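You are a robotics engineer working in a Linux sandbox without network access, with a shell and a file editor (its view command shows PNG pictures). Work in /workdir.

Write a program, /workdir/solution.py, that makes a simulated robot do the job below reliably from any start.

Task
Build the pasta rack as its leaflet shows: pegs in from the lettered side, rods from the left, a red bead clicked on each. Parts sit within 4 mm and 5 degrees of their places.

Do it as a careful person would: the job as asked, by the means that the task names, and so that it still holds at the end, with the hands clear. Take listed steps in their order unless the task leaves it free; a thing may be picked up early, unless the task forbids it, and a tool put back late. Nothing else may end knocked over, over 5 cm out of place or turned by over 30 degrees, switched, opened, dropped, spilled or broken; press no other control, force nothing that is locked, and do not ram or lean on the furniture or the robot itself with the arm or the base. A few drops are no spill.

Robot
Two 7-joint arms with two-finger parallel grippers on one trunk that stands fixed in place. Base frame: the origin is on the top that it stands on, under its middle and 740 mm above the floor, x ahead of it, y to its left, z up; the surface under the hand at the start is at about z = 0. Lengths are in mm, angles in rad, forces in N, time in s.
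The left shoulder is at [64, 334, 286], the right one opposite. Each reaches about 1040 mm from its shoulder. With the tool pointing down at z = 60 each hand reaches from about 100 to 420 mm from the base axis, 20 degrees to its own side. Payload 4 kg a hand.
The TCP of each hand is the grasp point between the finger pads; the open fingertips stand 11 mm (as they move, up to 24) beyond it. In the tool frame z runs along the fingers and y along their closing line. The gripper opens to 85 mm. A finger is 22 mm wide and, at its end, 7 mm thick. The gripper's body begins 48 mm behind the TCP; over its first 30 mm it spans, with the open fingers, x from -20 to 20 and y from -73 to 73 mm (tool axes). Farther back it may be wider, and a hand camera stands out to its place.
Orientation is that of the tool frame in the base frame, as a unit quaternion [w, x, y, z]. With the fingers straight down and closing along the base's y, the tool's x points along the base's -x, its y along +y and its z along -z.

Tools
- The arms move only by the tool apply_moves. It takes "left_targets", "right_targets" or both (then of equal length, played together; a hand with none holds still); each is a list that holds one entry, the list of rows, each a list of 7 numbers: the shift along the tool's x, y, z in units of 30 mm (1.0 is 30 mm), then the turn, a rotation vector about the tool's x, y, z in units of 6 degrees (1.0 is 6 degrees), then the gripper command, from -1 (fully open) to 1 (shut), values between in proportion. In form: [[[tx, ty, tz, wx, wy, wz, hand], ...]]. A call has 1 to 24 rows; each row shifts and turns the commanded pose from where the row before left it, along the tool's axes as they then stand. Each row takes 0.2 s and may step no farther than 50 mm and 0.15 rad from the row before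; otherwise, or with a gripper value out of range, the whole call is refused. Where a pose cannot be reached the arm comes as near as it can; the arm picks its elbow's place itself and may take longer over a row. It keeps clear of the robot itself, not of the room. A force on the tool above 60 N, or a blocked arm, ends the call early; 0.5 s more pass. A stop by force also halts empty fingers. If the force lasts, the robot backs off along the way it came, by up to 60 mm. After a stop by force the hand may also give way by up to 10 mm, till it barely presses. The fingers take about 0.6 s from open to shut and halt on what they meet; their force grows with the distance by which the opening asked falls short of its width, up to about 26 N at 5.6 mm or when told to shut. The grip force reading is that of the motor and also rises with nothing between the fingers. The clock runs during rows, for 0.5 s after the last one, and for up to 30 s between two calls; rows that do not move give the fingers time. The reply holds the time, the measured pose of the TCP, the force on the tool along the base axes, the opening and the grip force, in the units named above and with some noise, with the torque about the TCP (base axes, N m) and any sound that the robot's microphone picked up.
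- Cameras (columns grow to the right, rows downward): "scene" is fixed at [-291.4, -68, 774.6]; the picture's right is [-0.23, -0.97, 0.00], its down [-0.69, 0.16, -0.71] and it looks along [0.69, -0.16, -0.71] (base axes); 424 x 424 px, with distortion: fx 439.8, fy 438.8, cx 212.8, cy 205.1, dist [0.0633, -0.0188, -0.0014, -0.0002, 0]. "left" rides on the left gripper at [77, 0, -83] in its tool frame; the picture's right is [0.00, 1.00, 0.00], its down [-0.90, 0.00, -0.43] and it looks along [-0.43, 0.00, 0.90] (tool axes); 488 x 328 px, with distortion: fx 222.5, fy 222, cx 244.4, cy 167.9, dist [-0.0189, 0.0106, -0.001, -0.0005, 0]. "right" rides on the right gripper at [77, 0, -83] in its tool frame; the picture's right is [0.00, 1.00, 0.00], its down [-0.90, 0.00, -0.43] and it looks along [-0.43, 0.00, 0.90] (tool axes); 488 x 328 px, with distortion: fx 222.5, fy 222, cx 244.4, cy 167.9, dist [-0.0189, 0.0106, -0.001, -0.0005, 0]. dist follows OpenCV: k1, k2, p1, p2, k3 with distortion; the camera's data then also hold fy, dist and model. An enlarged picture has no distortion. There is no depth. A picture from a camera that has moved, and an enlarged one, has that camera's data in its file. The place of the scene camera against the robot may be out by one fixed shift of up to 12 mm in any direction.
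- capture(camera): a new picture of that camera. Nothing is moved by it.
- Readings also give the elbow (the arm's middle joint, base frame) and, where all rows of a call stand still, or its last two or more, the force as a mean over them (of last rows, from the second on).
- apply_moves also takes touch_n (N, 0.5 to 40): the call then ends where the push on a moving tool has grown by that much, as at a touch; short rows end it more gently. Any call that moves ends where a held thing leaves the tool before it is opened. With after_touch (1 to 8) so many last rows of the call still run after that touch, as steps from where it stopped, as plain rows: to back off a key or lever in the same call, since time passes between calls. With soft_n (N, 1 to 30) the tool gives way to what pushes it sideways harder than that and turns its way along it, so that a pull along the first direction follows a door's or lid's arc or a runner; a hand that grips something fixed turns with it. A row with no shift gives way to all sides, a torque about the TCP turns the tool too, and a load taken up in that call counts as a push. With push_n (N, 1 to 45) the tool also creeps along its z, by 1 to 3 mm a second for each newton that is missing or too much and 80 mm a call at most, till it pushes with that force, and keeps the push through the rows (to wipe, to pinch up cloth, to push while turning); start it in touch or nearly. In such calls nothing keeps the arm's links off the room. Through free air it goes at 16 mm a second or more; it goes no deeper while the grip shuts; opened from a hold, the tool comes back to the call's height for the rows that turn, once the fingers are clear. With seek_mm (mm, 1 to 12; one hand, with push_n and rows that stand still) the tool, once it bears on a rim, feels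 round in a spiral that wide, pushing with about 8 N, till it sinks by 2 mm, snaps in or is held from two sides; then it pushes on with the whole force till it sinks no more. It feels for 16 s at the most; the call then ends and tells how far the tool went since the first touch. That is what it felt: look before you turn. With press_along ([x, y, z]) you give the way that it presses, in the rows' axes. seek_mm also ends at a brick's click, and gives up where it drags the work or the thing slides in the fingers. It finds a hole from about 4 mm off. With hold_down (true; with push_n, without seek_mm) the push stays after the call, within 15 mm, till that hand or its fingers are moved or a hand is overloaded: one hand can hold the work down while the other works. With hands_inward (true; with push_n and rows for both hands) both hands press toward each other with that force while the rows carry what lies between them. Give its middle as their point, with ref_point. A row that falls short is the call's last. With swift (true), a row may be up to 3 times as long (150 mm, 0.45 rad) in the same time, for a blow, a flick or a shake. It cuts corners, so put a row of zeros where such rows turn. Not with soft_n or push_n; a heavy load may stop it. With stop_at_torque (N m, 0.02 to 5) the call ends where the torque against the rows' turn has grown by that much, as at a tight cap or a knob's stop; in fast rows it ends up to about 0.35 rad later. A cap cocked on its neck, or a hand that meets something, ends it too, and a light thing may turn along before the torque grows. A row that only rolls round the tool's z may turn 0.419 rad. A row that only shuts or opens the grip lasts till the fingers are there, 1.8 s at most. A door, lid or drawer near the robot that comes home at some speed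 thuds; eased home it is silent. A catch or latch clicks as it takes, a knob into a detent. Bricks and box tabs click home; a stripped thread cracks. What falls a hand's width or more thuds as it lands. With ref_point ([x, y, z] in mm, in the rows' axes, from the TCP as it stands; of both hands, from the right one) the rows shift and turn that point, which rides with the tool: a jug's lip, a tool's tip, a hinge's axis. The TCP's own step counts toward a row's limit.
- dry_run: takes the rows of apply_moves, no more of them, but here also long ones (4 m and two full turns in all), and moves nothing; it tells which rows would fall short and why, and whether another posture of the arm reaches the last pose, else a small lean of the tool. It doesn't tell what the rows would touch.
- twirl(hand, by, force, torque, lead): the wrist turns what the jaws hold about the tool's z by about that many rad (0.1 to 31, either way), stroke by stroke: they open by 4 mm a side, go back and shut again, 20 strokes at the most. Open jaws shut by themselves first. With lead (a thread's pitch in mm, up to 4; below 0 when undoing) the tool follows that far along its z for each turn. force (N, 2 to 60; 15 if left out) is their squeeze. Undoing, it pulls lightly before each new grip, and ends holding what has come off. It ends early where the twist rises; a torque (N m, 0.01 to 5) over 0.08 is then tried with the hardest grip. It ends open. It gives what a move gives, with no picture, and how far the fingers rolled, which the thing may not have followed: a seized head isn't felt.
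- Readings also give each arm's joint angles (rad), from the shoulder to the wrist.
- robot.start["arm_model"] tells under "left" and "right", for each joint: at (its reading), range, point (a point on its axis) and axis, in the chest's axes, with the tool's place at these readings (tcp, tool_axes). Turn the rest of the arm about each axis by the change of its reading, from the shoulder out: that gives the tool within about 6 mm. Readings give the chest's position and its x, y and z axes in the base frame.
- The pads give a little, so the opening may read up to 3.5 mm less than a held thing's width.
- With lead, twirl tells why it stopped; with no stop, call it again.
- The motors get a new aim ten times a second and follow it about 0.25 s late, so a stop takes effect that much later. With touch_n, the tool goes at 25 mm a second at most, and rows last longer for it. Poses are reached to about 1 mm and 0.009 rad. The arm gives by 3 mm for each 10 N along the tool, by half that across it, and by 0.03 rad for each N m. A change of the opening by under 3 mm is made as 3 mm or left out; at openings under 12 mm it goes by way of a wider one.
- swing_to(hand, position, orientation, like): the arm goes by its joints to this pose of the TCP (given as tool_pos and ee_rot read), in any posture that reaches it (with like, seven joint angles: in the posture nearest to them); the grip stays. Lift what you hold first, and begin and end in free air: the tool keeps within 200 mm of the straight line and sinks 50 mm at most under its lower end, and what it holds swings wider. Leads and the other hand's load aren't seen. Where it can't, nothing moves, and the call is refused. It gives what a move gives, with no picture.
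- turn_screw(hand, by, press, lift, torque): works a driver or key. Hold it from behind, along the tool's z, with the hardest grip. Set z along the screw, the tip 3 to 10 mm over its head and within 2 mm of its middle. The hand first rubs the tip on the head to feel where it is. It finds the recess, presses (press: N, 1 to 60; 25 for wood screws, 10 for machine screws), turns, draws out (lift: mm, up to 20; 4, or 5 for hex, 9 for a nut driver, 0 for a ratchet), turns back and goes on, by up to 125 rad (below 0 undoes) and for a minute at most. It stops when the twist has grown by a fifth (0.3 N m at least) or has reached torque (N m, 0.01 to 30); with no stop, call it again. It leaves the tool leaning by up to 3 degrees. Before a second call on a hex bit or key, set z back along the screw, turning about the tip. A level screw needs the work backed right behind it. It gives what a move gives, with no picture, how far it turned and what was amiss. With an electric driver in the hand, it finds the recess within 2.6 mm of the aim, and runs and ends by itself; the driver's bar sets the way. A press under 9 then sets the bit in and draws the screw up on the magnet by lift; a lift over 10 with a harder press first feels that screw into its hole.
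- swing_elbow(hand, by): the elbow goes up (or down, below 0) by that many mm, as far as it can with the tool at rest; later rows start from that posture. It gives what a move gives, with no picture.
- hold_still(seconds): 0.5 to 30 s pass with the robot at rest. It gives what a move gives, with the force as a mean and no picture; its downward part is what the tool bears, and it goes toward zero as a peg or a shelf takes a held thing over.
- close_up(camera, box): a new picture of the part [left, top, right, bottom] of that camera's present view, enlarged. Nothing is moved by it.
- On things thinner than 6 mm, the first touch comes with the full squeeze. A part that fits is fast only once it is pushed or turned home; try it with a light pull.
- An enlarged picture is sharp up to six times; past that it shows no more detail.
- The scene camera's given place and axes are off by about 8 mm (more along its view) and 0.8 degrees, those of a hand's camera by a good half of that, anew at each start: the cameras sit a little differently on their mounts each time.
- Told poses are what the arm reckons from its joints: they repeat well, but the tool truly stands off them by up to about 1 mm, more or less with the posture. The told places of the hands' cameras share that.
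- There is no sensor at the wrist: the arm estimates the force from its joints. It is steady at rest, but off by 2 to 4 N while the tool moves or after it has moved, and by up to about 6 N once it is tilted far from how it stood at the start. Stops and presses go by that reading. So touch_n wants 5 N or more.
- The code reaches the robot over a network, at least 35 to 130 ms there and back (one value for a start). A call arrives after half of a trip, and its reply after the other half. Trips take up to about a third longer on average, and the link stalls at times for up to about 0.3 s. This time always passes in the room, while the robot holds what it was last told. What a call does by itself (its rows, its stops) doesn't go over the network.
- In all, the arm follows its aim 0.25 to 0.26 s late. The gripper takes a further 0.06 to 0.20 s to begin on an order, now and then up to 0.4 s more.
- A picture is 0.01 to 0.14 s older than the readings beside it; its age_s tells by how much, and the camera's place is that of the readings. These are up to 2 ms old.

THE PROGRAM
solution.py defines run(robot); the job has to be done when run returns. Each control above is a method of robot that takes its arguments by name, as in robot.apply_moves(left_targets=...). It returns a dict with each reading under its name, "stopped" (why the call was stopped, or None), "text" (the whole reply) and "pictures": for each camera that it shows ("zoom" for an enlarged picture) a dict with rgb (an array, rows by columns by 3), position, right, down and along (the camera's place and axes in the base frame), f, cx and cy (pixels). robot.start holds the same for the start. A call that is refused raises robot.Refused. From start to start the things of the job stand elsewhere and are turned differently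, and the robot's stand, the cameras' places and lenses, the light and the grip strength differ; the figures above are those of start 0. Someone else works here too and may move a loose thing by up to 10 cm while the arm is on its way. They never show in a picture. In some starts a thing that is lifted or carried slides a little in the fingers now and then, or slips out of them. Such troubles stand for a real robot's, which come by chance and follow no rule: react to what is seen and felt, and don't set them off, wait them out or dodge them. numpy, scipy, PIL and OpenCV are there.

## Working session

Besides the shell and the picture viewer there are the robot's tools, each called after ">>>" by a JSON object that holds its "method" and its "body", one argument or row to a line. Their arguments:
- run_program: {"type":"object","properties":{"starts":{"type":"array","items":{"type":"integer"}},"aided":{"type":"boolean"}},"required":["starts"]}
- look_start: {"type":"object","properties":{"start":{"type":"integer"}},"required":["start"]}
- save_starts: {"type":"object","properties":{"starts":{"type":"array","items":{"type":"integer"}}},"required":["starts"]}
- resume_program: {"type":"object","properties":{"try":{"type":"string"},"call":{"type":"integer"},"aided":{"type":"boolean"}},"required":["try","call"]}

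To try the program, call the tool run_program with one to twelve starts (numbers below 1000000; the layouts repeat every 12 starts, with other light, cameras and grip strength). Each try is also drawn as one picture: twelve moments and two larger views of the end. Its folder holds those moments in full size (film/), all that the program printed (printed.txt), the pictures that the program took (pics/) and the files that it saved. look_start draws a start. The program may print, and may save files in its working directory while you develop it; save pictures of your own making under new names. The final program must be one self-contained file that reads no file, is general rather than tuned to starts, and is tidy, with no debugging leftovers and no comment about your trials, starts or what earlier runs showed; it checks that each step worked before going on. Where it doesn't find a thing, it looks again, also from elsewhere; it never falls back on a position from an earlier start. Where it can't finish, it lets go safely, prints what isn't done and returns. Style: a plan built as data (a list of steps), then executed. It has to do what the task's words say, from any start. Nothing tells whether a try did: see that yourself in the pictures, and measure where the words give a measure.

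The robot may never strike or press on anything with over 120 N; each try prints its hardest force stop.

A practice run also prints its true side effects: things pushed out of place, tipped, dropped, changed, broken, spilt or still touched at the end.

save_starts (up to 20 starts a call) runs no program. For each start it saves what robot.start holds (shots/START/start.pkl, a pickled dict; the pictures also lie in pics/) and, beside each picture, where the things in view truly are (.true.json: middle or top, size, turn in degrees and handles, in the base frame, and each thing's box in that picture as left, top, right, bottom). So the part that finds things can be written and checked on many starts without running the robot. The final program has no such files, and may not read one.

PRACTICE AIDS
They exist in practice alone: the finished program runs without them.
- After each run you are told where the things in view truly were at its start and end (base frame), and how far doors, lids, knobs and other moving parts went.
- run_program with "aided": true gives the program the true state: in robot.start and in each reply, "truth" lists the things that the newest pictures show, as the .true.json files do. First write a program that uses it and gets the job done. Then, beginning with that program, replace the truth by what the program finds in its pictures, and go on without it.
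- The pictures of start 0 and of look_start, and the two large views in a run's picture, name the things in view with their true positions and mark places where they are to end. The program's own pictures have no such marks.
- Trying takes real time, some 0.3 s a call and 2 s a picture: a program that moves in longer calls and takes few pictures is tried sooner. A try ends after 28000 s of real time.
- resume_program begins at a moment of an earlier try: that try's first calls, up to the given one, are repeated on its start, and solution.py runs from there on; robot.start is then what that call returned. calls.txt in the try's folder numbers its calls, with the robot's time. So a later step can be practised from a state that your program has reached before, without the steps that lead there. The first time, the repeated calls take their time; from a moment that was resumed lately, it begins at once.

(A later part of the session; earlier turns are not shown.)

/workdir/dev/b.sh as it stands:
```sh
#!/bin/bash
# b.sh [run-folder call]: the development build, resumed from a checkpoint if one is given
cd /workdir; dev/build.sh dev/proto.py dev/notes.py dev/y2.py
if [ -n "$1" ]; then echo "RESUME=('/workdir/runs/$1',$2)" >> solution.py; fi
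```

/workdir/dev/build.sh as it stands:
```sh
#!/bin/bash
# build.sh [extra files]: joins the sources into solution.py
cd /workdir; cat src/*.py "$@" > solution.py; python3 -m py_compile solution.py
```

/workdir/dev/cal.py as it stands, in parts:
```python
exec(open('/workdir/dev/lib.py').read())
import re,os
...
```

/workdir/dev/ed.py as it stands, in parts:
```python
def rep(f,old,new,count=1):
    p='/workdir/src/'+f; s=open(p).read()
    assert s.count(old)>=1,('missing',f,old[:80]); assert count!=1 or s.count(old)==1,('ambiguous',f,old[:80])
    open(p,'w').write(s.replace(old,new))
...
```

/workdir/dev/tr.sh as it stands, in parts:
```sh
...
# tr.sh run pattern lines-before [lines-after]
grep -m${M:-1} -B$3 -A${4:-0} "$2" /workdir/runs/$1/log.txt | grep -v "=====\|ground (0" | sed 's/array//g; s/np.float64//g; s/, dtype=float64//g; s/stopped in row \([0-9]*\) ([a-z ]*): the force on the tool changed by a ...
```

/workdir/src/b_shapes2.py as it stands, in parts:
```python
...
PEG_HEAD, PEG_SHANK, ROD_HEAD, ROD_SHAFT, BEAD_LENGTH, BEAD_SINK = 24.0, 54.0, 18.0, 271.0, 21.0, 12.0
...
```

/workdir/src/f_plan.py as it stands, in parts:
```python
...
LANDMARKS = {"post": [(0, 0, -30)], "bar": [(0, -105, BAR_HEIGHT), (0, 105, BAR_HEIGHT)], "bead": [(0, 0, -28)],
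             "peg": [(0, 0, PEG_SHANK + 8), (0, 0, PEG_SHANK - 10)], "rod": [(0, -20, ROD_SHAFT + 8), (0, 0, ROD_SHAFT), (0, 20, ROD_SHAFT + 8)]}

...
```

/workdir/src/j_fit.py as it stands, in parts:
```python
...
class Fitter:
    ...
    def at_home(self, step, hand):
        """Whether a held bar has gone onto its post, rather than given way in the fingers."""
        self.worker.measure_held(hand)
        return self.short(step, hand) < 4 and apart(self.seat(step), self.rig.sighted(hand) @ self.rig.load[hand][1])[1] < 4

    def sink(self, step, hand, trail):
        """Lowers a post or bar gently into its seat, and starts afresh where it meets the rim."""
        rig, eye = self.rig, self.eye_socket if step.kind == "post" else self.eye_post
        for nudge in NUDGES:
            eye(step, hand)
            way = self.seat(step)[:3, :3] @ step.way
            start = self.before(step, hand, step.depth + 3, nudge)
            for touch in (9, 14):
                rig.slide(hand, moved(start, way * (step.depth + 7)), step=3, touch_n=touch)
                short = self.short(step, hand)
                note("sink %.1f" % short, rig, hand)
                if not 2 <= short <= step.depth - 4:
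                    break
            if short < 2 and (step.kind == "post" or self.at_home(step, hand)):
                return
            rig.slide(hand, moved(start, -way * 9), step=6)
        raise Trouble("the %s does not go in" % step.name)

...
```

```bash
cd /workdir; cat > /tmp/e4.py <<'EOF'
import sys; sys.path.insert(0,'/workdir/dev')
from ed import *
rep('f_plan.py','''             "peg": [(0, 0, PEG_SHANK + 8), (0, 0, PEG_SHANK - 10)], "rod"''','''             "peg": [(0, 0, PEG_SHANK + 8), (0, 0, PEG_SHANK - 10), (0, -35, 8), (0, 35, 8)],
             "rod"''')
rep('j_fit.py','''            if short < 2 and (step.kind == "post" or self.at_home(step, hand)):
''','''            if short < 8 if step.kind == "post" else short < 2 and self.at_home(step, hand):
''')
EOF
python /tmp/e4.py; dev/b.sh; cat src/d_arms.py | sed -n '/^class Space/,$p' | head -150; sed -n '/^def leaflet_shape/,/^SHAPES/p' src/b_shapes2.py
```

```text
class Space:
    """The room that one arm has among boxes, walls and other balls.

    Its tool bears the hand's balls and the load's; the load may touch the boxes called mates.
    """

    def __init__(self, arm, hand, load, boxes, mates, walls, others):
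        self.arm, self.tool_balls, self.walls, self.others = arm, np.vstack([hand, load]), walls, others
        self.bare = LIMB_BALLS + len(hand)
        self.boxes = [(box, np.inf) for box in boxes] + [(box, self.bare) for box in mates]
        self.top = max((box[2][1][2] for box, _ in self.boxes), default=0)

    def surroundings(self, centres, radii, first=0):
        """For each set of balls, its least distance from the table, the walls and the boxes."""
        padded = radii + np.where(radii > 40, 10, 0)
        gaps = centres[..., 2] - radii + np.where(np.arange(len(radii)) + first < self.bare, 0.5, 6)
        for normal, offset in self.walls:
            gaps = np.minimum(gaps, offset - centres @ normal - padded)
        rows, columns = np.nonzero(centres[..., 2] - padded < self.top + 30)
        near, size, least = centres[rows, columns], padded[columns], gaps[rows, columns]
        if len(near):
            reach = size[:, None] + 30
            lowest, highest = near - reach, near + reach
            bottom, top = lowest.min(0), highest.max(0)
            for box, limit in self.boxes:
                low, high = box[2]
                if (top > low).all() and (bottom < high).all():
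                    close = np.nonzero(((highest > low) & (lowest < high)).all(1) & (columns + first < limit))[0]
                    least[close] = np.minimum(least[close], box_gaps(box, near[close], size[close]))
            gaps[rows, columns] = least
        return gaps.min(1)

    def tool_clearance(self, poses):
        """The clearance of the hand and its load alone, at each of the tool's poses."""
        poses = np.array(poses)
        centres = self.tool_balls[:, :3] @ poses[:, :3, :3].transpose(0, 2, 1) + poses[:, None, :3, 3]
        return self.surroundings(centres, self.tool_balls[:, 3], LIMB_BALLS)

    def gaps(self, q):
        """For each posture, its distance from the things and from its own arm, and that from the rest of the robot."""
        centres, radii = self.arm.balls(q, self.tool_balls)
        own = np.linalg.norm(centres[:, LIMB_BALLS:, None] - centres[:, None, :8], axis=-1) - radii[:8]
        near = np.min([self.surroundings(centres, radii), (own.min(2) - radii[LIMB_BALLS:]).min(1),
                       ball_gaps(centres[:, 8:], radii[8:], self.arm.column).min(1) - 8], 0)
        others = ball_gaps(centres, radii, self.others) - 14
        others[:, :2] *= SHOULDER_EASE
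        return np.column_stack([near, others.min(1)])

    def clearance(self, q):
        return np.minimum(self.gaps(q).min(1), 30)

    def hop(self, start, goal, longest):
        """The next posture on the way to goal: a swing may not dip far, and must be short near the rest of the robot."""
        for count in range(int(np.abs(goal - start).max() / longest) + 1, 50):
            q = np.linspace(start, start + (goal - start) / count, 9)
            tool, limbs = self.arm.tool(q)[:, 2, 3], self.arm.balls(q, NO_BALLS)[0][:, 6:, 2].min(1)
            ends = min(tool[0], tool[-1])
            roomy = np.abs(q[-1] - start).max() < 0.12 or self.gaps(q)[:, 1].min() > BERTH - 10
            if roomy and tool.min() > ends - 25 and limbs.min() > min(ends + 5, limbs[0] - 30):
                break
        return goal if count == 1 else q[-1]

    def follow(self, poses, starts=None):
        """Postures along straight moves through the poses: (postures, step, joint), and a cost for each."""
        path = [poses[0]]
        for a, b in zip(poses, poses[1:]):
            far, angle = apart(a, b)
            count = int(max(far / 25, angle / 8)) + 1
            path += [glide(a, b, (k + 1) / count) for k in range(count)]
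        q = self.arm.postures(poses[0]) if starts is None else starts
        trail, least = q[:, None][:, :0], np.full(len(q), np.inf)
        for T in path:
            if not len(q):
                break
            new, good = self.arm.solve(T, q)
            least = np.minimum(least, self.clearance(new))
            good &= (least > 0) & (np.abs(new - q).max(1) < 0.5)
            trail, q, least = np.concatenate([trail, new[:, None]], 1)[good], new[good], least[good]
        if not len(q):
            return trail, least
        strain = np.maximum(0.35 - self.arm.room(trail).min(1), 0) * 4
        strain += np.maximum(0.3 - np.abs(trail[..., 5]).min(1), 0) * 4 + np.maximum(0.6 - trail[..., 3].min(1), 0) * 4
        return trail, strain + np.maximum(12 - least, 0) * 0.15 + np.abs(trail[:, -1] - trail[:, 0]).max(1) * 0.5

    def route(self, start, goal, random, margins=(22, BERTH), known=None):
        """Postures from start to goal with clear straight swings between them, or None."""
        ends = np.array([start, goal])
        spare = np.minimum(self.gaps(ends) - 1.5, margins)

        def clear(a, b):
            q = np.linspace(a, b, int(np.abs(b - a).max() / 0.035) + 2)
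            away = np.abs(q[:, None] - ends).max(2, keepdims=True)
            needed = np.minimum((spare + 60 * np.maximum(away - 0.05, 0)).min(1), margins)
            return all((self.gaps(q[k::4]) >= needed[k::4]).all() for k in (2, 0, 1, 3) if len(q) > k)

        for way in ([start, goal], known):
            if way and all(clear(a, b) for a, b in zip(way, way[1:])):
                return way
        trees = [[[start]], [[goal]]]
        low, high = self.arm.low + LIMIT_MARGIN, self.arm.high - LIMIT_MARGIN
        for attempt in range(700):
            mine, theirs = trees[attempt % 2], trees[1 - attempt % 2]
            aim = np.clip(start + (goal - start) * random.random() + random.normal(0, 0.25 + attempt / 400, 7), low, high)
            trail = min(mine, key=lambda t: np.linalg.norm(t[-1] - aim))
            new = trail[-1] + (aim - trail[-1]) * min(1, 0.6 / np.linalg.norm(aim - trail[-1]))
            if clear(trail[-1], new):
                mine.append(trail + [new])
                link = min(theirs, key=lambda t: np.linalg.norm(t[-1] - new))
                if clear(new, link[-1]):
                    way = (trail + [new] + link[::-1])[::1 if attempt % 2 == 0 else -1]
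                    return shorten(way, clear, random)
        return None


def glide(A, B, share):
    """The pose part of the way along a straight, evenly turning move."""
    return pose(A[:3, 3] + (B[:3, 3] - A[:3, 3]) * share, between(A, B, share)[:3, :3])


def shorten(way, clear, random):
    for _ in range(12):
        k = 0
        while k < len(way) - 2:
            if clear(way[k], way[k + 2]):
                del way[k + 1]
            else:
                k += 1
        if len(way) > 2:
            k = random.integers(1, len(way) - 1)
            new = way[k] + (way[k - 1] + way[k + 1] - 2 * way[k]) * 0.2
            if clear(way[k - 1], new) and clear(new, way[k + 1]):
                way[k] = new
    return way


def placed_boxes(shape, T, margin=0.0):
    """A shape's boxes as the clearance test wants them."""
    boxes = []
    for centre, half in shape.boxes:
        frame, extent = T @ pose(centre), np.abs(T[:3, :3]) @ (half + margin)
        boxes.append((inv(frame), half + margin, (frame[:3, 3] - extent, frame[:3, 3] + extent)))
    return boxes


def boxes_of(things):
    return [box for thing in things for box in placed_boxes(thing.shape, thing.T)]


def filling_balls(load):
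    """Balls that fill a load: a thing and its pose in the tool's frame."""
def leaflet_shape(width=420, depth=193, height=265, lean=150):
    """A folded card whose printed face looks toward -y and leans back."""
    shape, end = Shape(12), width / 2 * X
    hems, ridge = np.outer((-depth / 2, depth / 2), Y), np.array([0, lean - depth / 2, height])
    for low in np.arange(8) / 8:
        front, back = (hems + low * (ridge - hems))[:, 1]
        shape.bulk((0, (front + back) / 2, (low + 1 / 16) * height), (width, back - front, height / 8))
    for hem, side in zip(hems, (1, -1)):
        normal = side * unit(np.cross(X, ridge - hem))
        for a, b in ((hem - end, hem + end), (hem - end, ridge - end), (hem + end, ridge + end), (ridge - end, ridge + end)):
            shape.edge(a, b, normal, normal)
    return shape


SHAPES = {"foot": foot_shape(), "post": post_shape(), "bar": bar_shape(), "bead": bead_shape(),
```

```bash
cd /workdir; dev/b.sh; tail -2 solution.py; cp -r src /tmp/src_042
```

```text
        log(traceback.format_exc()); print(traceback.format_exc()[-900:])
    print('t=%.0f calls %d cpu %.0f'%(b.rig.reading['clock'],robot.n,time.process_time()))
```

>>> {"method": "run_program", "body": {
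  "starts": [48,49,50,51,52,53,54,55,56,57,58,59]
}}

```text
start 48: the program ran to its end; ended at 1696 s after 1012 calls; force stops 0; side effects: none; picture: runs/042_start48/film.png
truly, at the start (base frame, mm): rack foot middle [344.0, -319.0, 27.0], turned -145.0 degrees; rack post middle [796.0, -339.0, 9.0], turned 130.0 degrees; cross bar middle [607.0, -434.0, 22.0], turned 23.0 degrees; locking peg middle [681.0, -564.0, 8.0], turned -40.0 degrees; rack post middle [765.0, -438.0, 9.0], turned 148.0 degrees; cross bar middle [889.0, -306.0, 22.0], turned -126.0 degrees; locking peg middle [767.0, -606.0, 8.0], turned -24.0 degrees; drying rod middle [123.0, -183.0, 19.0], turned 53.0 degrees; drying rod middle [151.0, -146.0, 19.0], turned 53.0 degrees; drying rod middle [179.0, -110.0, 19.0], turned 53.0 degrees; drying rod middle [207.0, -73.0, 19.0], turned 53.0 degrees; drying rod middle [234.0, -37.0, 19.0], turned 53.0 degrees; end bead middle [445.0, -444.0, 11.0], turned 88.0 degrees; end bead middle [500.0, -481.0, 11.0], turned -86.0 degrees; end bead middle [540.0, -509.0, 11.0], turned -122.0 degrees; end bead middle [390.0, -616.0, 11.0], turned 0.0 degrees
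truly, at the end (base frame, mm): rack foot middle [362.0, -294.0, 27.0], turned 63.0 degrees; rack post middle [310.0, -396.0, 135.0], turned -117.0 degrees; cross bar middle [311.0, -395.0, 254.0], turned -118.0 degrees; locking peg middle [425.0, -197.0, 39.0], turned 63.0 degrees; rack post middle [414.0, -192.0, 135.0], turned -117.0 degrees; cross bar middle [414.0, -192.0, 254.0], turned -117.0 degrees; locking peg middle [322.0, -402.0, 39.0], turned 65.0 degrees; drying rod middle [360.0, -298.0, 262.0], turned 153.0 degrees; drying rod middle [150.0, -147.0, 19.0], turned 53.0 degrees; drying rod middle [399.0, -318.0, 262.0], turned 153.0 degrees; drying rod middle [322.0, -275.0, 262.0], turned 153.0 degrees; drying rod middle [438.0, -338.0, 262.0], turned 153.0 degrees; end bead middle [285.0, 45.0, 11.0], turned 88.0 degrees; end bead middle [500.0, -481.0, 11.0], turned -86.0 degrees; end bead middle [540.0, -509.0, 11.0], turned -122.0 degrees; end bead middle [390.0, -616.0, 11.0], turned 0.0 degrees
left peg: something unknown lies in the hand's way
left peg: something unknown lies in the hand's way
right peg: the peg is not where it was
rod 5: no rod can be brought to its seat
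rod 5: no rod can be brought to its seat
rod 5: no rod can be brought to its seat
rod 5: no rod can be brought to its seat
rod 5: no rod can be brought to its seat
rod 5: no rod can be brought to its seat
rod 5: no rod can be brought to its seat
rod 5: no rod can be brought to its seat
Not done: rod 5, bead 1, bead 2, bead 3, bead 4, bead 5, last look
t=1696 calls 1009 cpu 481

start 49: the program ran to its end; ended at 2735 s after 1287 calls; force stops 0; side effects: none; picture: runs/042_start49/film.png
truly, at the start (base frame, mm): rack foot middle [321.0, 212.0, 27.0], turned 2.0 degrees; rack post middle [595.0, -193.0, 9.0], turned 117.0 degrees; cross bar middle [394.0, -129.0, 22.0], turned -3.0 degrees; locking peg middle [237.0, -266.0, 8.0], turned -107.0 degrees; rack post middle [465.0, -157.0, 9.0], turned 84.0 degrees; cross bar middle [191.0, -44.0, 22.0], turned 96.0 degrees; locking peg middle [380.0, -276.0, 8.0], turned -114.0 degrees; drying rod middle [199.0, 485.0, 19.0], turned -9.0 degrees; drying rod middle [245.0, 478.0, 19.0], turned -9.0 degrees; drying rod middle [290.0, 471.0, 19.0], turned -9.0 degrees; drying rod middle [335.0, 463.0, 19.0], turned -9.0 degrees; drying rod middle [381.0, 456.0, 19.0], turned -9.0 degrees; end bead middle [154.0, 76.0, 11.0], turned -164.0 degrees; end bead middle [134.0, -102.0, 11.0], turned 157.0 degrees; end bead middle [267.0, -115.0, 11.0], turned -62.0 degrees; end bead middle [141.0, -166.0, 11.0], turned -160.0 degrees
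truly, at the end (base frame, mm): rack foot middle [430.0, -39.0, 27.0], turned -53.0 degrees; rack post middle [500.0, -131.0, 135.0], turned 127.0 degrees; cross bar middle [500.0, -131.0, 254.0], turned 126.0 degrees; locking peg middle [489.0, -139.0, 39.0], turned -53.0 degrees; rack post middle [361.0, 53.0, 135.0], turned 127.0 degrees; cross bar middle [361.0, 53.0, 254.0], turned 128.0 degrees; locking peg middle [351.0, 45.0, 39.0], turned -50.0 degrees; drying rod middle [199.0, 485.0, 19.0], turned -9.0 degrees; drying rod middle [244.0, 478.0, 19.0], turned -9.0 degrees; drying rod middle [289.0, 471.0, 19.0], turned -9.0 degrees; drying rod middle [335.0, 464.0, 19.0], turned -9.0 degrees; drying rod middle [509.0, 628.0, 8.0], turned 21.0 degrees; end bead middle [154.0, 76.0, 11.0], turned -164.0 degrees; end bead middle [134.0, -102.0, 11.0], turned 157.0 degrees; end bead middle [267.0, -115.0, 11.0], turned -62.0 degrees; end bead middle [141.0, -166.0, 11.0], turned -160.0 degrees
right peg: the foot is not where it was
right peg: something unknown lies in the hand's way
right peg: something unknown lies in the hand's way
left cross bar: the left post is not where it was
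rod 1: no rod can be brought to its seat
rod 1: no rod can be brought to its seat
rod 1: no rod can be brought to its seat
rod 1: no rod can be brought to its seat
rod 1: no rod can be brought to its seat
rod 1: no rod can be brought to its seat
rod 1: no rod can be brought to its seat
rod 1: no rod can be brought to its seat
Not done: rod 1, rod 2, rod 3, rod 4, rod 5, bead 1, bead 2, bead 3, bead 4, bead 5, last look
t=2735 calls 1286 cpu 7684

start 50: the program ran to its end; ended at 1514 s after 1051 calls; force stops 0; side effects: none; picture: runs/042_start50/film.png
truly, at the start (base frame, mm): rack foot middle [175.0, 62.0, 27.0], turned 102.0 degrees; rack post middle [523.0, -203.0, 9.0], turned 106.0 degrees; cross bar middle [388.0, -260.0, 22.0], turned -3.0 degrees; locking peg middle [186.0, -421.0, 8.0], turned -123.0 degrees; rack post middle [445.0, -300.0, 9.0], turned 90.0 degrees; cross bar middle [310.0, -248.0, 22.0], turned -170.0 degrees; locking peg middle [284.0, -442.0, 8.0], turned -89.0 degrees; drying rod middle [186.0, 454.0, 19.0], turned -21.0 degrees; drying rod middle [229.0, 437.0, 19.0], turned -21.0 degrees; drying rod middle [272.0, 420.0, 19.0], turned -21.0 degrees; drying rod middle [315.0, 404.0, 19.0], turned -21.0 degrees; drying rod middle [358.0, 387.0, 19.0], turned -21.0 degrees; end bead middle [228.0, -138.0, 11.0], turned -109.0 degrees; end bead middle [132.0, -155.0, 11.0], turned -39.0 degrees; end bead middle [212.0, -266.0, 11.0], turned 127.0 degrees; end bead middle [30.0, -232.0, 11.0], turned -62.0 degrees
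truly, at the end (base frame, mm): rack foot middle [411.0, 31.0, 27.0], turned -85.0 degrees; rack post middle [400.0, 145.0, 135.0], turned 95.0 degrees; cross bar middle [421.0, -82.0, 254.0], turned 96.0 degrees; locking peg middle [409.0, -84.0, 39.0], turned -87.0 degrees; rack post middle [421.0, -83.0, 135.0], turned 96.0 degrees; cross bar middle [400.0, 145.0, 254.0], turned -84.0 degrees; locking peg middle [388.0, 144.0, 39.0], turned -84.0 degrees; drying rod middle [454.0, 38.0, 262.0], turned -175.0 degrees; drying rod middle [411.0, 33.0, 262.0], turned -175.0 degrees; drying rod middle [498.0, 42.0, 262.0], turned 5.0 degrees; drying rod middle [367.0, 29.0, 262.0], turned -175.0 degrees; drying rod middle [323.0, 25.0, 262.0], turned -175.0 degrees
bead 3: the fingers did not get hold of the bead
The rack is built.
t=1514 calls 1048 cpu 259

start 51: the program ran to its end; ended at 2070 s after 1259 calls; force stops 0; side effects: none; picture: runs/042_start51/film.png
truly, at the start (base frame, mm): rack foot middle [286.0, 206.0, 27.0], turned 19.0 degrees; rack post middle [543.0, -147.0, 9.0], turned 108.0 degrees; cross bar middle [385.0, -182.0, 22.0], turned 4.0 degrees; locking peg middle [308.0, -264.0, 8.0], turned -77.0 degrees; rack post middle [450.0, -240.0, 9.0], turned 88.0 degrees; cross bar middle [323.0, -126.0, 22.0], turned 0.0 degrees; locking peg middle [270.0, -336.0, 8.0], turned -123.0 degrees; drying rod middle [229.0, 479.0, 19.0], turned 2.0 degrees; drying rod middle [275.0, 481.0, 19.0], turned 2.0 degrees; drying rod middle [321.0, 483.0, 19.0], turned 2.0 degrees; drying rod middle [367.0, 485.0, 19.0], turned 2.0 degrees; drying rod middle [413.0, 487.0, 19.0], turned 2.0 degrees; end bead middle [222.0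, -37.0, 11.0], turned -134.0 degrees; end bead middle [197.0, -118.0, 11.0], turned -104.0 degrees; end bead middle [276.0, -104.0, 11.0], turned -155.0 degrees; end bead middle [107.0, -162.0, 11.0], turned 143.0 degrees
truly, at the end (base frame, mm): rack foot middle [377.0, 138.0, 27.0], turned -84.0 degrees; rack post middle [365.0, 253.0, 135.0], turned 96.0 degrees; cross bar middle [365.0, 253.0, 254.0], turned -83.0 degrees; locking peg middle [353.0, 251.0, 39.0], turned -83.0 degrees; rack post middle [389.0, 24.0, 135.0], turned 96.0 degrees; cross bar middle [389.0, 24.0, 254.0], turned 97.0 degrees; locking peg middle [376.0, 23.0, 39.0], turned -85.0 degrees; drying rod middle [420.0, 148.0, 262.0], turned 6.0 degrees; drying rod middle [333.0, 136.0, 262.0], turned 6.0 degrees; drying rod middle [463.0, 154.0, 262.0], turned 6.0 degrees; drying rod middle [290.0, 172.0, 258.0], turned 23.0 degrees; drying rod middle [377.0, 141.0, 262.0], turned 6.0 degrees; end bead middle [106.0, 135.0, 11.0], turned -143.0 degrees; end bead middle [193.0, -204.0, 11.0], turned -111.0 degrees; end bead middle [276.0, -104.0, 11.0], turned -155.0 degrees; end bead middle [107.0, -162.0, 11.0], turned 143.0 degrees
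bead 1: the left cross bar is not where it was
bead 1: the fingers did not get hold of the bead
bead 1: the left cross bar is not where it was
bead 1: bead 1 has shifted in the fingers
bead 1: not in its seat: rod 1
rod 1: no rod is to be found
rod 1: no rod is to be found
rod 1: no rod can be brought to its seat
rod 1: no rod can be brought to its seat
rod 1: no rod can be brought to its seat
rod 1: no rod can be brought to its seat
rod 1: no rod can be brought to its seat
rod 1: no rod can be brought to its seat
Not done: rod 1, bead 1, bead 2, bead 3, bead 4, bead 5, last look
t=2070 calls 1257 cpu 610

start 52: the program ran to its end; ended at 1568 s after 1051 calls; force stops 0; side effects: none; picture: runs/042_start52/film.png
truly, at the start (base frame, mm): rack foot middle [282.0, 182.0, 27.0], turned 16.0 degrees; rack post middle [528.0, -208.0, 9.0], turned 101.0 degrees; cross bar middle [390.0, -105.0, 22.0], turned 1.0 degrees; locking peg middle [306.0, -298.0, 8.0], turned -86.0 degrees; rack post middle [443.0, -210.0, 9.0], turned 89.0 degrees; cross bar middle [310.0, -153.0, 22.0], turned -5.0 degrees; locking peg middle [260.0, -361.0, 8.0], turned -83.0 degrees; drying rod middle [169.0, 493.0, 19.0], turned 9.0 degrees; drying rod middle [214.0, 500.0, 19.0], turned 9.0 degrees; drying rod middle [260.0, 507.0, 19.0], turned 9.0 degrees; drying rod middle [305.0, 514.0, 19.0], turned 9.0 degrees; drying rod middle [351.0, 521.0, 19.0], turned 9.0 degrees; end bead middle [172.0, 1.0, 11.0], turned 11.0 degrees; end bead middle [237.0, -43.0, 11.0], turned -21.0 degrees; end bead middle [125.0, -43.0, 11.0], turned -134.0 degrees; end bead middle [171.0, -148.0, 11.0], turned -18.0 degrees
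truly, at the end (base frame, mm): rack foot middle [328.0, 173.0, 27.0], turned -88.0 degrees; rack post middle [331.0, 59.0, 135.0], turned 92.0 degrees; cross bar middle [332.0, 59.0, 254.0], turned 92.0 degrees; rack post middle [324.0, 287.0, 135.0], turned 92.0 degrees; cross bar middle [324.0, 286.0, 254.0], turned -88.0 degrees; locking peg middle [311.0, 288.0, 39.0], turned -88.0 degrees; drying rod middle [328.0, 174.0, 262.0], turned 2.0 degrees; drying rod middle [372.0, 175.0, 262.0], turned 2.0 degrees; drying rod middle [415.0, 177.0, 262.0], turned 2.0 degrees; drying rod middle [284.0, 173.0, 262.0], turned 2.0 degrees; drying rod middle [240.0, 172.0, 262.0], turned 2.0 degrees; end bead middle [289.0, 31.0, 262.0], turned 2.0 degrees; end bead middle [245.0, 29.0, 262.0], turned 2.0 degrees; end bead middle [377.0, 32.0, 262.0], turned -178.0 degrees; end bead middle [332.0, 32.0, 262.0], turned 2.0 degrees; end bead middle [421.0, 34.0, 262.0], turned -178.0 degrees
foot: the left arm was stopped on its way: stopped (left hand): the held thing left the tool; the commanded pose is now the measured one
left post: something unknown lies in the hand's way
left cross bar: a part slipped out of the fingers
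bead 2: a part slipped out of the fingers
The rack is built.
t=1568 calls 1050 cpu 268

start 53: the program ran to its end; ended at 2025 s after 1311 calls; force stops 0; side effects: none; picture: runs/042_start53/film.png
truly, at the start (base frame, mm): rack foot middle [284.0, 451.0, 27.0], turned 3.0 degrees; rack post middle [604.0, 25.0, 9.0], turned 52.0 degrees; cross bar middle [331.0, 246.0, 22.0], turned 20.0 degrees; locking peg middle [260.0, -4.0, 8.0], turned -124.0 degrees; rack post middle [398.0, 4.0, 9.0], turned 79.0 degrees; cross bar middle [453.0, -228.0, 22.0], turned 86.0 degrees; locking peg middle [245.0, -162.0, 8.0], turned -111.0 degrees; drying rod middle [199.0, 764.0, 19.0], turned -22.0 degrees; drying rod middle [242.0, 747.0, 19.0], turned -22.0 degrees; drying rod middle [285.0, 730.0, 19.0], turned -22.0 degrees; drying rod middle [328.0, 713.0, 19.0], turned -22.0 degrees; drying rod middle [371.0, 697.0, 19.0], turned -22.0 degrees; end bead middle [249.0, 234.0, 11.0], turned 134.0 degrees; end bead middle [244.0, 116.0, 11.0], turned -106.0 degrees; end bead middle [198.0, 87.0, 11.0], turned -75.0 degrees; end bead middle [148.0, -5.0, 11.0], turned -121.0 degrees
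truly, at the end (base frame, mm): rack foot middle [333.0, 296.0, 27.0], turned -87.0 degrees; rack post middle [326.0, 410.0, 135.0], turned -87.0 degrees; cross bar middle [326.0, 408.0, 254.0], turned 93.0 degrees; locking peg middle [327.0, 181.0, 39.0], turned -89.0 degrees; rack post middle [339.0, 181.0, 135.0], turned 93.0 degrees; cross bar middle [339.0, 181.0, 254.0], turned -86.0 degrees; locking peg middle [313.0, 410.0, 39.0], turned -87.0 degrees; drying rod middle [288.0, 294.0, 262.0], turned 3.0 degrees; drying rod middle [376.0, 303.0, 262.0], turned 3.0 degrees; drying rod middle [420.0, 302.0, 262.0], turned 3.0 degrees; drying rod middle [332.0, 296.0, 262.0], turned 3.0 degrees; drying rod middle [245.0, 291.0, 262.0], turned 3.0 degrees; end bead middle [341.0, 154.0, 262.0], turned -177.0 degrees; end bead middle [384.0, 160.0, 262.0], turned 3.0 degrees; end bead middle [297.0, 151.0, 262.0], turned -177.0 degrees; end bead middle [253.0, 148.0, 262.0], turned -177.0 degrees
right cross bar: the left arm was stopped on its way: stopped (left hand): the held thing left the tool; the commanded pose is now the measured one
right cross bar: the left arm was stopped on its way: stopped (left hand): the held thing left the tool; the commanded pose is now the measured one
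rod 2: no clear route for the right arm
The rack is built.
t=2025 calls 1309 cpu 342

start 54: the program ran to its end; ended at 1502 s after 1056 calls; force stops 0; side effects: none; picture: runs/042_start54/film.png
truly, at the start (base frame, mm): rack foot middle [206.0, 55.0, 27.0], turned 108.0 degrees; rack post middle [492.0, -290.0, 9.0], turned 91.0 degrees; cross bar middle [583.0, -330.0, 22.0], turned 164.0 degrees; locking peg middle [359.0, -301.0, 8.0], turned -77.0 degrees; rack post middle [445.0, -300.0, 9.0], turned 90.0 degrees; cross bar middle [375.0, -143.0, 22.0], turned -12.0 degrees; locking peg middle [366.0, -399.0, 8.0], turned -113.0 degrees; drying rod middle [152.0, 410.0, 19.0], turned 5.0 degrees; drying rod middle [197.0, 414.0, 19.0], turned 5.0 degrees; drying rod middle [243.0, 418.0, 19.0], turned 5.0 degrees; drying rod middle [289.0, 422.0, 19.0], turned 5.0 degrees; drying rod middle [335.0, 426.0, 19.0], turned 5.0 degrees; end bead middle [255.0, -172.0, 11.0], turned -137.0 degrees; end bead middle [187.0, -147.0, 11.0], turned -73.0 degrees; end bead middle [124.0, -201.0, 11.0], turned 60.0 degrees; end bead middle [228.0, -318.0, 11.0], turned -8.0 degrees
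truly, at the end (base frame, mm): rack foot middle [378.0, -6.0, 27.0], turned -98.0 degrees; rack post middle [394.0, 107.0, 135.0], turned 82.0 degrees; cross bar middle [394.0, 107.0, 254.0], turned 82.0 degrees; locking peg middle [349.0, -119.0, 39.0], turned -98.0 degrees; rack post middle [362.0, -120.0, 135.0], turned 82.0 degrees; cross bar middle [362.0, -120.0, 254.0], turned 82.0 degrees; locking peg middle [382.0, 109.0, 39.0], turned -99.0 degrees; drying rod middle [423.0, -10.0, 262.0], turned -8.0 degrees; drying rod middle [379.0, -4.0, 262.0], turned -8.0 degrees; drying rod middle [467.0, -17.0, 262.0], turned -8.0 degrees; drying rod middle [335.0, 2.0, 262.0], turned 172.0 degrees; drying rod middle [292.0, 9.0, 262.0], turned 172.0 degrees; end bead middle [359.0, -145.0, 262.0], turned -8.0 degrees; end bead middle [271.0, -133.0, 262.0], turned 172.0 degrees; end bead middle [446.0, -158.0, 262.0], turned -8.0 degrees; end bead middle [403.0, -151.0, 262.0], turned -8.0 degrees
foot: the fingers met something on their way to the foot
The rack is built.
t=1502 calls 1053 cpu 262

start 55: the program ran to its end; ended at 1729 s after 1123 calls; force stops 0; side effects: none; picture: runs/042_start55/film.png
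truly, at the start (base frame, mm): rack foot middle [258.0, 317.0, 27.0], turned -92.0 degrees; rack post middle [555.0, 18.0, 9.0], turned 79.0 degrees; cross bar middle [251.0, 22.0, 22.0], turned 3.0 degrees; locking peg middle [257.0, -132.0, 8.0], turned -110.0 degrees; rack post middle [359.0, -11.0, 9.0], turned 103.0 degrees; cross bar middle [223.0, -289.0, 22.0], turned 60.0 degrees; locking peg middle [190.0, -196.0, 8.0], turned -92.0 degrees; drying rod middle [172.0, 680.0, 19.0], turned -1.0 degrees; drying rod middle [217.0, 679.0, 19.0], turned -1.0 degrees; drying rod middle [263.0, 678.0, 19.0], turned -1.0 degrees; drying rod middle [309.0, 677.0, 19.0], turned -1.0 degrees; drying rod middle [355.0, 676.0, 19.0], turned -1.0 degrees; end bead middle [121.0, 186.0, 11.0], turned -178.0 degrees; end bead middle [173.0, 103.0, 11.0], turned 11.0 degrees; end bead middle [51.0, 85.0, 11.0], turned -31.0 degrees; end bead middle [146.0, 48.0, 11.0], turned -134.0 degrees
truly, at the end (base frame, mm): rack foot middle [329.0, 328.0, 27.0], turned -89.0 degrees; rack post middle [326.0, 442.0, 135.0], turned 91.0 degrees; cross bar middle [326.0, 441.0, 254.0], turned 91.0 degrees; locking peg middle [313.0, 442.0, 39.0], turned -89.0 degrees; rack post middle [331.0, 213.0, 135.0], turned 91.0 degrees; cross bar middle [331.0, 213.0, 254.0], turned 91.0 degrees; locking peg middle [317.0, 213.0, 39.0], turned -90.0 degrees; drying rod middle [285.0, 328.0, 262.0], turned 1.0 degrees; drying rod middle [329.0, 330.0, 262.0], turned 1.0 degrees; drying rod middle [372.0, 330.0, 262.0], turned 1.0 degrees; drying rod middle [416.0, 330.0, 262.0], turned 1.0 degrees; drying rod middle [241.0, 327.0, 262.0], turned 1.0 degrees; end bead middle [376.0,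 187.0, 262.0], turned 1.0 degrees; end bead middle [332.0, 187.0, 262.0], turned 2.0 degrees; end bead middle [287.0, 185.0, 262.0], turned -179.0 degrees; end bead middle [244.0, 184.0, 262.0], turned -179.0 degrees
bead 5: the fingers did not get hold of the bead
The rack is built.
t=1729 calls 1116 cpu 310

start 56: the program ran to its end; ended at 1591 s after 1099 calls; force stops 0; side effects: none; picture: runs/042_start56/film.png
truly, at the start (base frame, mm): rack foot middle [244.0, 258.0, 27.0], turned -95.0 degrees; rack post middle [548.0, -122.0, 9.0], turned 64.0 degrees; cross bar middle [422.0, 229.0, 22.0], turned 159.0 degrees; locking peg middle [348.0, -133.0, 8.0], turned -77.0 degrees; rack post middle [426.0, -58.0, 9.0], turned 90.0 degrees; cross bar middle [167.0, -139.0, 22.0], turned 27.0 degrees; locking peg middle [404.0, -233.0, 8.0], turned -61.0 degrees; drying rod middle [178.0, 594.0, 19.0], turned 16.0 degrees; drying rod middle [222.0, 607.0, 19.0], turned 16.0 degrees; drying rod middle [266.0, 619.0, 19.0], turned 16.0 degrees; drying rod middle [310.0, 632.0, 19.0], turned 16.0 degrees; drying rod middle [355.0, 645.0, 19.0], turned 16.0 degrees; end bead middle [257.0, 62.0, 11.0], turned -104.0 degrees; end bead middle [64.0, 108.0, 11.0], turned 113.0 degrees; end bead middle [260.0, -91.0, 11.0], turned -71.0 degrees; end bead middle [256.0, -192.0, 11.0], turned -79.0 degrees
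truly, at the end (base frame, mm): rack foot middle [267.0, 272.0, 27.0], turned -90.0 degrees; rack post middle [268.0, 386.0, 135.0], turned 90.0 degrees; cross bar middle [268.0, 384.0, 254.0], turned 89.0 degrees; locking peg middle [254.0, 386.0, 39.0], turned -91.0 degrees; rack post middle [267.0, 157.0, 135.0], turned 90.0 degrees; cross bar middle [267.0, 157.0, 254.0], turned 90.0 degrees; locking peg middle [254.0, 157.0, 39.0], turned -91.0 degrees; drying rod middle [311.0, 272.0, 262.0], turned -1.0 degrees; drying rod middle [267.0, 272.0, 262.0], turned 0.0 degrees; drying rod middle [355.0, 271.0, 262.0], turned 0.0 degrees; drying rod middle [180.0, 273.0, 262.0], turned 0.0 degrees; drying rod middle [223.0, 273.0, 262.0], turned 0.0 degrees; end bead middle [355.0, 128.0, 262.0], turned 180.0 degrees; end bead middle [310.0, 129.0, 262.0], turned -1.0 degrees; end bead middle [266.0, 129.0, 262.0], turned 0.0 degrees; end bead middle [222.0, 130.0, 262.0], turned 179.0 degrees
bead 1: the fingers did not get hold of the bead
bead 4: bead 4 has shifted in the fingers
bead 4: the bead has not stayed where it was put
The rack is built.
t=1591 calls 1099 cpu 244

start 57: the program ran to its end; ended at 1534 s after 1079 calls; force stops 0; side effects: none; picture: runs/042_start57/film.png
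truly, at the start (base frame, mm): rack foot middle [265.0, 173.0, 27.0], turned 14.0 degrees; rack post middle [574.0, -193.0, 9.0], turned 117.0 degrees; cross bar middle [334.0, -158.0, 22.0], turned -8.0 degrees; locking peg middle [314.0, -295.0, 8.0], turned -98.0 degrees; rack post middle [428.0, -71.0, 9.0], turned 79.0 degrees; cross bar middle [111.0, -106.0, 22.0], turned -5.0 degrees; locking peg middle [314.0, -367.0, 8.0], turned -60.0 degrees; drying rod middle [165.0, 546.0, 19.0], turned -18.0 degrees; drying rod middle [209.0, 532.0, 19.0], turned -18.0 degrees; drying rod middle [253.0, 518.0, 19.0], turned -18.0 degrees; drying rod middle [297.0, 504.0, 19.0], turned -18.0 degrees; drying rod middle [341.0, 490.0, 19.0], turned -18.0 degrees; end bead middle [218.0, 16.0, 11.0], turned 28.0 degrees; end bead middle [165.0, -100.0, 11.0], turned -64.0 degrees; end bead middle [301.0, -5.0, 11.0], turned 62.0 degrees; end bead middle [257.0, -152.0, 11.0], turned 57.0 degrees
truly, at the end (base frame, mm): rack foot middle [338.0, 132.0, 27.0], turned -86.0 degrees; rack post middle [329.0, 246.0, 135.0], turned 94.0 degrees; cross bar middle [329.0, 245.0, 254.0], turned -86.0 degrees; locking peg middle [317.0, 247.0, 39.0], turned -87.0 degrees; rack post middle [346.0, 18.0, 135.0], turned 94.0 degrees; cross bar middle [347.0, 18.0, 254.0], turned -86.0 degrees; locking peg middle [334.0, 17.0, 39.0], turned -86.0 degrees; drying rod middle [338.0, 133.0, 262.0], turned -176.0 degrees; drying rod middle [294.0, 130.0, 262.0], turned -176.0 degrees; drying rod middle [424.0, 160.0, 262.0], turned 5.0 degrees; drying rod middle [382.0, 137.0, 262.0], turned -176.0 degrees; drying rod middle [250.0, 127.0, 262.0], turned -176.0 degrees; end bead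 middle [305.0, -12.0, 262.0], turned 4.0 degrees; end bead middle [349.0, -9.0, 262.0], turned -176.0 degrees; end bead middle [303.0, -32.0, 11.0], turned 69.0 degrees; end bead middle [261.0, -16.0, 262.0], turned 4.0 degrees
foot: the fingers did not get hold of the foot
bead 1: something unknown lies in the hand's way
bead 5: no bead can be brought to its seat
bead 5: no bead can be brought to its seat
bead 5: no bead can be brought to its seat
bead 5: no bead can be brought to its seat
bead 5: no bead can be brought to its seat
bead 5: no bead can be brought to its seat
bead 5: no bead can be brought to its seat
bead 5: no bead can be brought to its seat
Not done: bead 5, last look
t=1534 calls 1078 cpu 288

start 58: the program ran to its end; ended at 1340 s after 887 calls; force stops 0; side effects: none; picture: runs/042_start58/film.png
truly, at the start (base frame, mm): rack foot middle [283.0, 58.0, 27.0], turned -94.0 degrees; rack post middle [521.0, -237.0, 9.0], turned 92.0 degrees; cross bar middle [393.0, -183.0, 22.0], turned 2.0 degrees; locking peg middle [249.0, -380.0, 8.0], turned -95.0 degrees; rack post middle [460.0, -289.0, 9.0], turned 92.0 degrees; cross bar middle [334.0, -255.0, 22.0], turned -6.0 degrees; locking peg middle [324.0, -465.0, 8.0], turned -72.0 degrees; drying rod middle [257.0, 393.0, 19.0], turned 0.0 degrees; drying rod middle [303.0, 392.0, 19.0], turned 0.0 degrees; drying rod middle [349.0, 392.0, 19.0], turned 0.0 degrees; drying rod middle [395.0, 392.0, 19.0], turned 0.0 degrees; drying rod middle [441.0, 392.0, 19.0], turned 0.0 degrees; end bead middle [257.0, -128.0, 11.0], turned -57.0 degrees; end bead middle [88.0, -181.0, 11.0], turned -26.0 degrees; end bead middle [146.0, -208.0, 11.0], turned -114.0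 degrees; end bead middle [133.0, -302.0, 11.0], turned 43.0 degrees
truly, at the end (base frame, mm): rack foot middle [285.0, 54.0, 27.0], turned -95.0 degrees; rack post middle [295.0, 168.0, 135.0], turned 85.0 degrees; cross bar middle [276.0, -60.0, 254.0], turned 84.0 degrees; locking peg middle [283.0, 170.0, 39.0], turned -95.0 degrees; rack post middle [275.0, -60.0, 135.0], turned -95.0 degrees; cross bar middle [295.0, 166.0, 254.0], turned -96.0 degrees; drying rod middle [329.0, 51.0, 262.0], turned 175.0 degrees; drying rod middle [286.0, 55.0, 262.0], turned 175.0 degrees; drying rod middle [373.0, 46.0, 262.0], turned -5.0 degrees; drying rod middle [198.0, 63.0, 262.0], turned 175.0 degrees; drying rod middle [242.0, 59.0, 262.0], turned 175.0 degrees; end bead middle [185.0, -79.0, 262.0], turned -5.0 degrees; end bead middle [361.0, -96.0, 262.0], turned -5.0 degrees; end bead middle [229.0, -83.0, 262.0], turned -5.0 degrees; end bead middle [273.0, -88.0, 262.0], turned -5.0 degrees; end bead middle [316.0, -91.0, 262.0], turned -5.0 degrees
The rack is built.
t=1340 calls 883 cpu 235

start 59: the program ran to its end; ended at 1173 s after 708 calls; force stops 0; side effects: none; picture: runs/042_start59/film.png
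truly, at the start (base frame, mm): rack foot middle [299.0, 212.0, 27.0], turned -29.0 degrees; rack post middle [291.0, -256.0, 9.0], turned 29.0 degrees; cross bar middle [184.0, -64.0, 22.0], turned -47.0 degrees; locking peg middle [35.0, -154.0, 8.0], turned -135.0 degrees; rack post middle [168.0, -165.0, 9.0], turned 48.0 degrees; cross bar middle [98.0, -20.0, 22.0], turned -39.0 degrees; locking peg middle [18.0, -205.0, 8.0], turned -156.0 degrees; drying rod middle [477.0, 547.0, 19.0], turned -60.0 degrees; drying rod middle [500.0, 507.0, 19.0], turned -60.0 degrees; drying rod middle [523.0, 467.0, 19.0], turned -60.0 degrees; drying rod middle [546.0, 427.0, 19.0], turned -60.0 degrees; drying rod middle [568.0, 387.0, 19.0], turned -60.0 degrees; end bead middle [133.0, 135.0, 11.0], turned -154.0 degrees; end bead middle [43.0, 118.0, 11.0], turned 158.0 degrees; end bead middle [30.0, 173.0, 11.0], turned -134.0 degrees; end bead middle [96.0, 72.0, 11.0], turned 175.0 degrees
truly, at the end (base frame, mm): rack foot middle [362.0, 214.0, 27.0], turned -94.0 degrees; rack post middle [354.0, 99.0, 135.0], turned 86.0 degrees; cross bar middle [370.0, 329.0, 254.0], turned 86.0 degrees; locking peg middle [358.0, 329.0, 39.0], turned -100.0 degrees; rack post middle [370.0, 329.0, 135.0], turned -94.0 degrees; cross bar middle [98.0, -20.0, 22.0], turned -39.0 degrees; locking peg middle [342.0, 100.0, 39.0], turned -93.0 degrees; drying rod middle [478.0, 545.0, 19.0], turned -59.0 degrees; drying rod middle [501.0, 506.0, 19.0], turned -59.0 degrees; drying rod middle [525.0, 466.0, 19.0], turned -59.0 degrees; drying rod middle [561.0, 434.0, 19.0], turned -59.0 degrees; drying rod middle [571.0, 387.0, 19.0], turned -59.0 degrees; end bead middle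 [133.0, 135.0, 11.0], turned -154.0 degrees; end bead middle [43.0, 118.0, 11.0], turned 158.0 degrees; end bead middle [30.0, 173.0, 11.0], turned -134.0 degrees; end bead middle [96.0, 72.0, 11.0], turned 175.0 degrees
left peg: left peg does not go into the foot
right cross bar: no bar can be brought to its seat
right cross bar: no bar can be brought to its seat
right cross bar: no bar can be brought to its seat
right cross bar: no bar can be brought to its seat
right cross bar: no bar can be brought to its seat
right cross bar: no bar can be brought to its seat
right cross bar: no bar can be brought to its seat
right cross bar: no bar can be brought to its seat
Not done: right cross bar, rod 1, rod 2, rod 3, rod 4, rod 5, bead 1, bead 2, bead 3, bead 4, bead 5, last look
t=1173 calls 708 cpu 437
```

```bash
cd /workdir; python - <<'EOF'
import cv2,glob,numpy as np
ims=[]
for s in (48,49,51,57,59):
    f=cv2.imread('/workdir/runs/042_start%d/film.png'%s); im=f[600:1000,120:520].copy(); cv2.putText(im,str(s),(5,20),0,.7,(255,255,255),2); ims.append(im)
    fs=sorted(glob.glob('/workdir/runs/042_start%d/film/*'%s)); 
print(fs)
ims=[]
for s in (48,49,51,57,59):
    fs=sorted(glob.glob('/workdir/runs/042_start%d/film/*'%s)); im=cv2.resize(cv2.imread(fs[11]),(500,500)); cv2.putText(im,str(s),(5,20),0,.7,(255,255,255),2); ims.append(im)
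ims.append(0*ims[0]); cv2.imwrite('/tmp/m1.png',np.vstack([np.hstack(ims[:3]),np.hstack(ims[3:])]))
EOF
for s in 48 59; do echo "== $s"; grep -E "site|move |fetch|TROUBLE" runs/042_start$s/log.txt | sed 's/array//g; s/np.float64//g' | tr -d '()' | cut -c1-110 | uniq | awk '!/site/ || !/None/' | head -34; done
```

```text
['/workdir/runs/042_start59/film/00_0s.png', '/workdir/runs/042_start59/film/01_38s.png', '/workdir/runs/042_start59/film/02_77s.png', '/workdir/runs/042_start59/film/03_112s.png', '/workdir/runs/042_start59/film/04_159s.png', '/workdir/runs/042_start59/film/05_240s.png', '/workdir/runs/042_start59/film/06_363s.png', '/workdir/runs/042_start59/film/07_503s.png', '/workdir/runs/042_start59/film/08_690s.png', '/workdir/runs/042_start59/film/09_853s.png', '/workdir/runs/042_start59/film/10_1017s.png', '/workdir/runs/042_start59/film/11_1173s.png']
== 48
#119 site 5, [ 390., -240.,   60.], '', -8, -8, -1.5, 148.11533471202776, 1
#119 site 8, [ 390., -300.,   80.], '', -8, -8, -1.5, 145.21474257616623, 1
#119 site 14, [ 420., -300.,   90.], '', -8, -8, -1.5, 145.8147754970418, 1
#119 site 15, [ 360., -300.,   60.], '', -8, -8, -1.5, 144.6209082421472, 1
#119 site 18, [ 450., -330.,  -70.], 'bead 1', -8, -8, -1.5, 153.7206052037142, 2
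#119 move 'bead', 'right', 0, [ 444., -443.,   10.], [285.,  45.,  10.]
#139 move 'foot', 'right', 15, [ 344., -319.,   27.], [ 360., -300.,   27.]
#183 move 'post', 'right', 27, [ 794., -339.,    9.], [285., 180.,   9.]
#210 fetch left post 'right', 27, [19.,  0., 81.], [284., 180.,   9.]
#237 move 'post', 'right', 15, [ 764., -438.,    9.], [195., 180.,   9.]
#264 fetch right post 'left', 47, [ 17.,   0., 109.], [194., 180.,   9.]
#293 fetch left peg 'right', 27, [ 19.,   7., -21.], [ 680., -564.,    8.]
#299 TROUBLE something unknown lies in the hand's way
#312 move 'peg', 'right', 0, [ 766., -606.,    8.], [ 645., -630.,    8.]
#318 TROUBLE something unknown lies in the hand's way
#328 move 'peg', 'right', 0, [ 767., -606.,    8.], [ 555., -630.,    8.]
#347 fetch left peg 'right', 27, [ 19.,   7., -21.], [ 554., -629.,    8.]
#391 move 'bar', 'right', 27, [ 888., -305.,   22.], [ 735., -450.,   22.]
#414 move 'peg', 'right', 15, [ 855., -260.,    8.], [ 690., -630.,    8.]
#418 TROUBLE the peg is not where it was
#432 fetch right peg 'right', 27, [ 19.,  -7., -21.], [ 680., -563.,    8.]
#477 fetch left cross bar 'right', 27, [-0., -6., 42.], [ 606., -433.,   22.]
#502 fetch right cross bar 'right', 27, [ 0.,  6., 42.], [ 734., -448.,   22.]
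#528 fetch rod 1 'right', 47, [ 15.,   0., 115.], [233., -37.,  18.]
#606 move 'rod', 'right', 27, [ 178., -109.,   18.], [240., 180.,   8.]
#641 fetch rod 2 'right', 47, [ 19.,   0., 114.], [237., 181.,   8.]
#711 move 'rod', 'left', 15, [ 122., -183.,   18.], [285., 180.,   8.]
#737 fetch rod 3 'right', 55, [ 17.,  -0., 113.], [285., 179.,   8.]
#811 move 'rod', 'right', 27, [205., -74.,  18.], [240., 180.,   8.]
#841 fetch rod 4 'right', 47, [ 19.,   0., 114.], [238., 181.,   8.]
#916 TROUBLE no rod can be brought to its seat
#929 TROUBLE no rod can be brought to its seat
#942 TROUBLE no rod can be brought to its seat
#955 TROUBLE no rod can be brought to its seat
== 59
#161 site 1, [ 330.,  180., -100.], '', -8, -8, -1.5, 145.14401493854203, 0
#161 site 2, [330., 210., -80.], '', -8, -8, -1.5, 134.3419220729879, 0
#161 site 3, [ 360.,  150., -120.], '', -8, -8, -1.5, 144.10088637357902, 0
#161 site 4, [ 300.,  240., -100.], '', -8, -8, -1.5, 140.8093643606054, 1
#161 site 5, [270., 120., -90.], '', -8, -8, -1.5, 156.9246110015874, 2
#161 move 'foot', 'left', 0, [299., 213.,  27.], [330., 210.,  27.]
#204 fetch left post 'left', 15, [-18.,   0.,  80.], [ 168., -164.,    9.]
#240 move 'post', 'left', 0, [ 292., -256.,    9.], [ 330., -180.,    9.]
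#264 fetch right post 'left', 55, [ 15.,   0., 110.], [ 330., -180.,    9.]
#292 move 'peg', 'left', 38, [  36., -154.,    8.], [ 195., -225.,    8.]
#318 fetch left peg 'left', 27, [ 10.,  18., -21.], [ 195., -225.,    8.]
#445 TROUBLE left peg does not go into the foot
#470 fetch left peg 'left', 27, [ 10., -18., -21.], [ 195., -226.,    8.]
#510 move 'peg', 'left', 15, [  19., -206.,    8.], [ 195., -225.,    8.]
#545 fetch right peg 'left', 15, [ 15.,  13., -19.], [ 194., -225.,    8.]
#584 fetch left cross bar 'left', 15, [ 0.,  3., 41.], [183., -64.,  22.]
#609 TROUBLE no bar can be brought to its seat
#621 TROUBLE no bar can be brought to its seat
#635 TROUBLE no bar can be brought to its seat
#648 TROUBLE no bar can be brought to its seat
#661 TROUBLE no bar can be brought to its seat
#675 TROUBLE no bar can be brought to its seat
#689 TROUBLE no bar can be brought to its seat
#703 TROUBLE no bar can be brought to its seat
```

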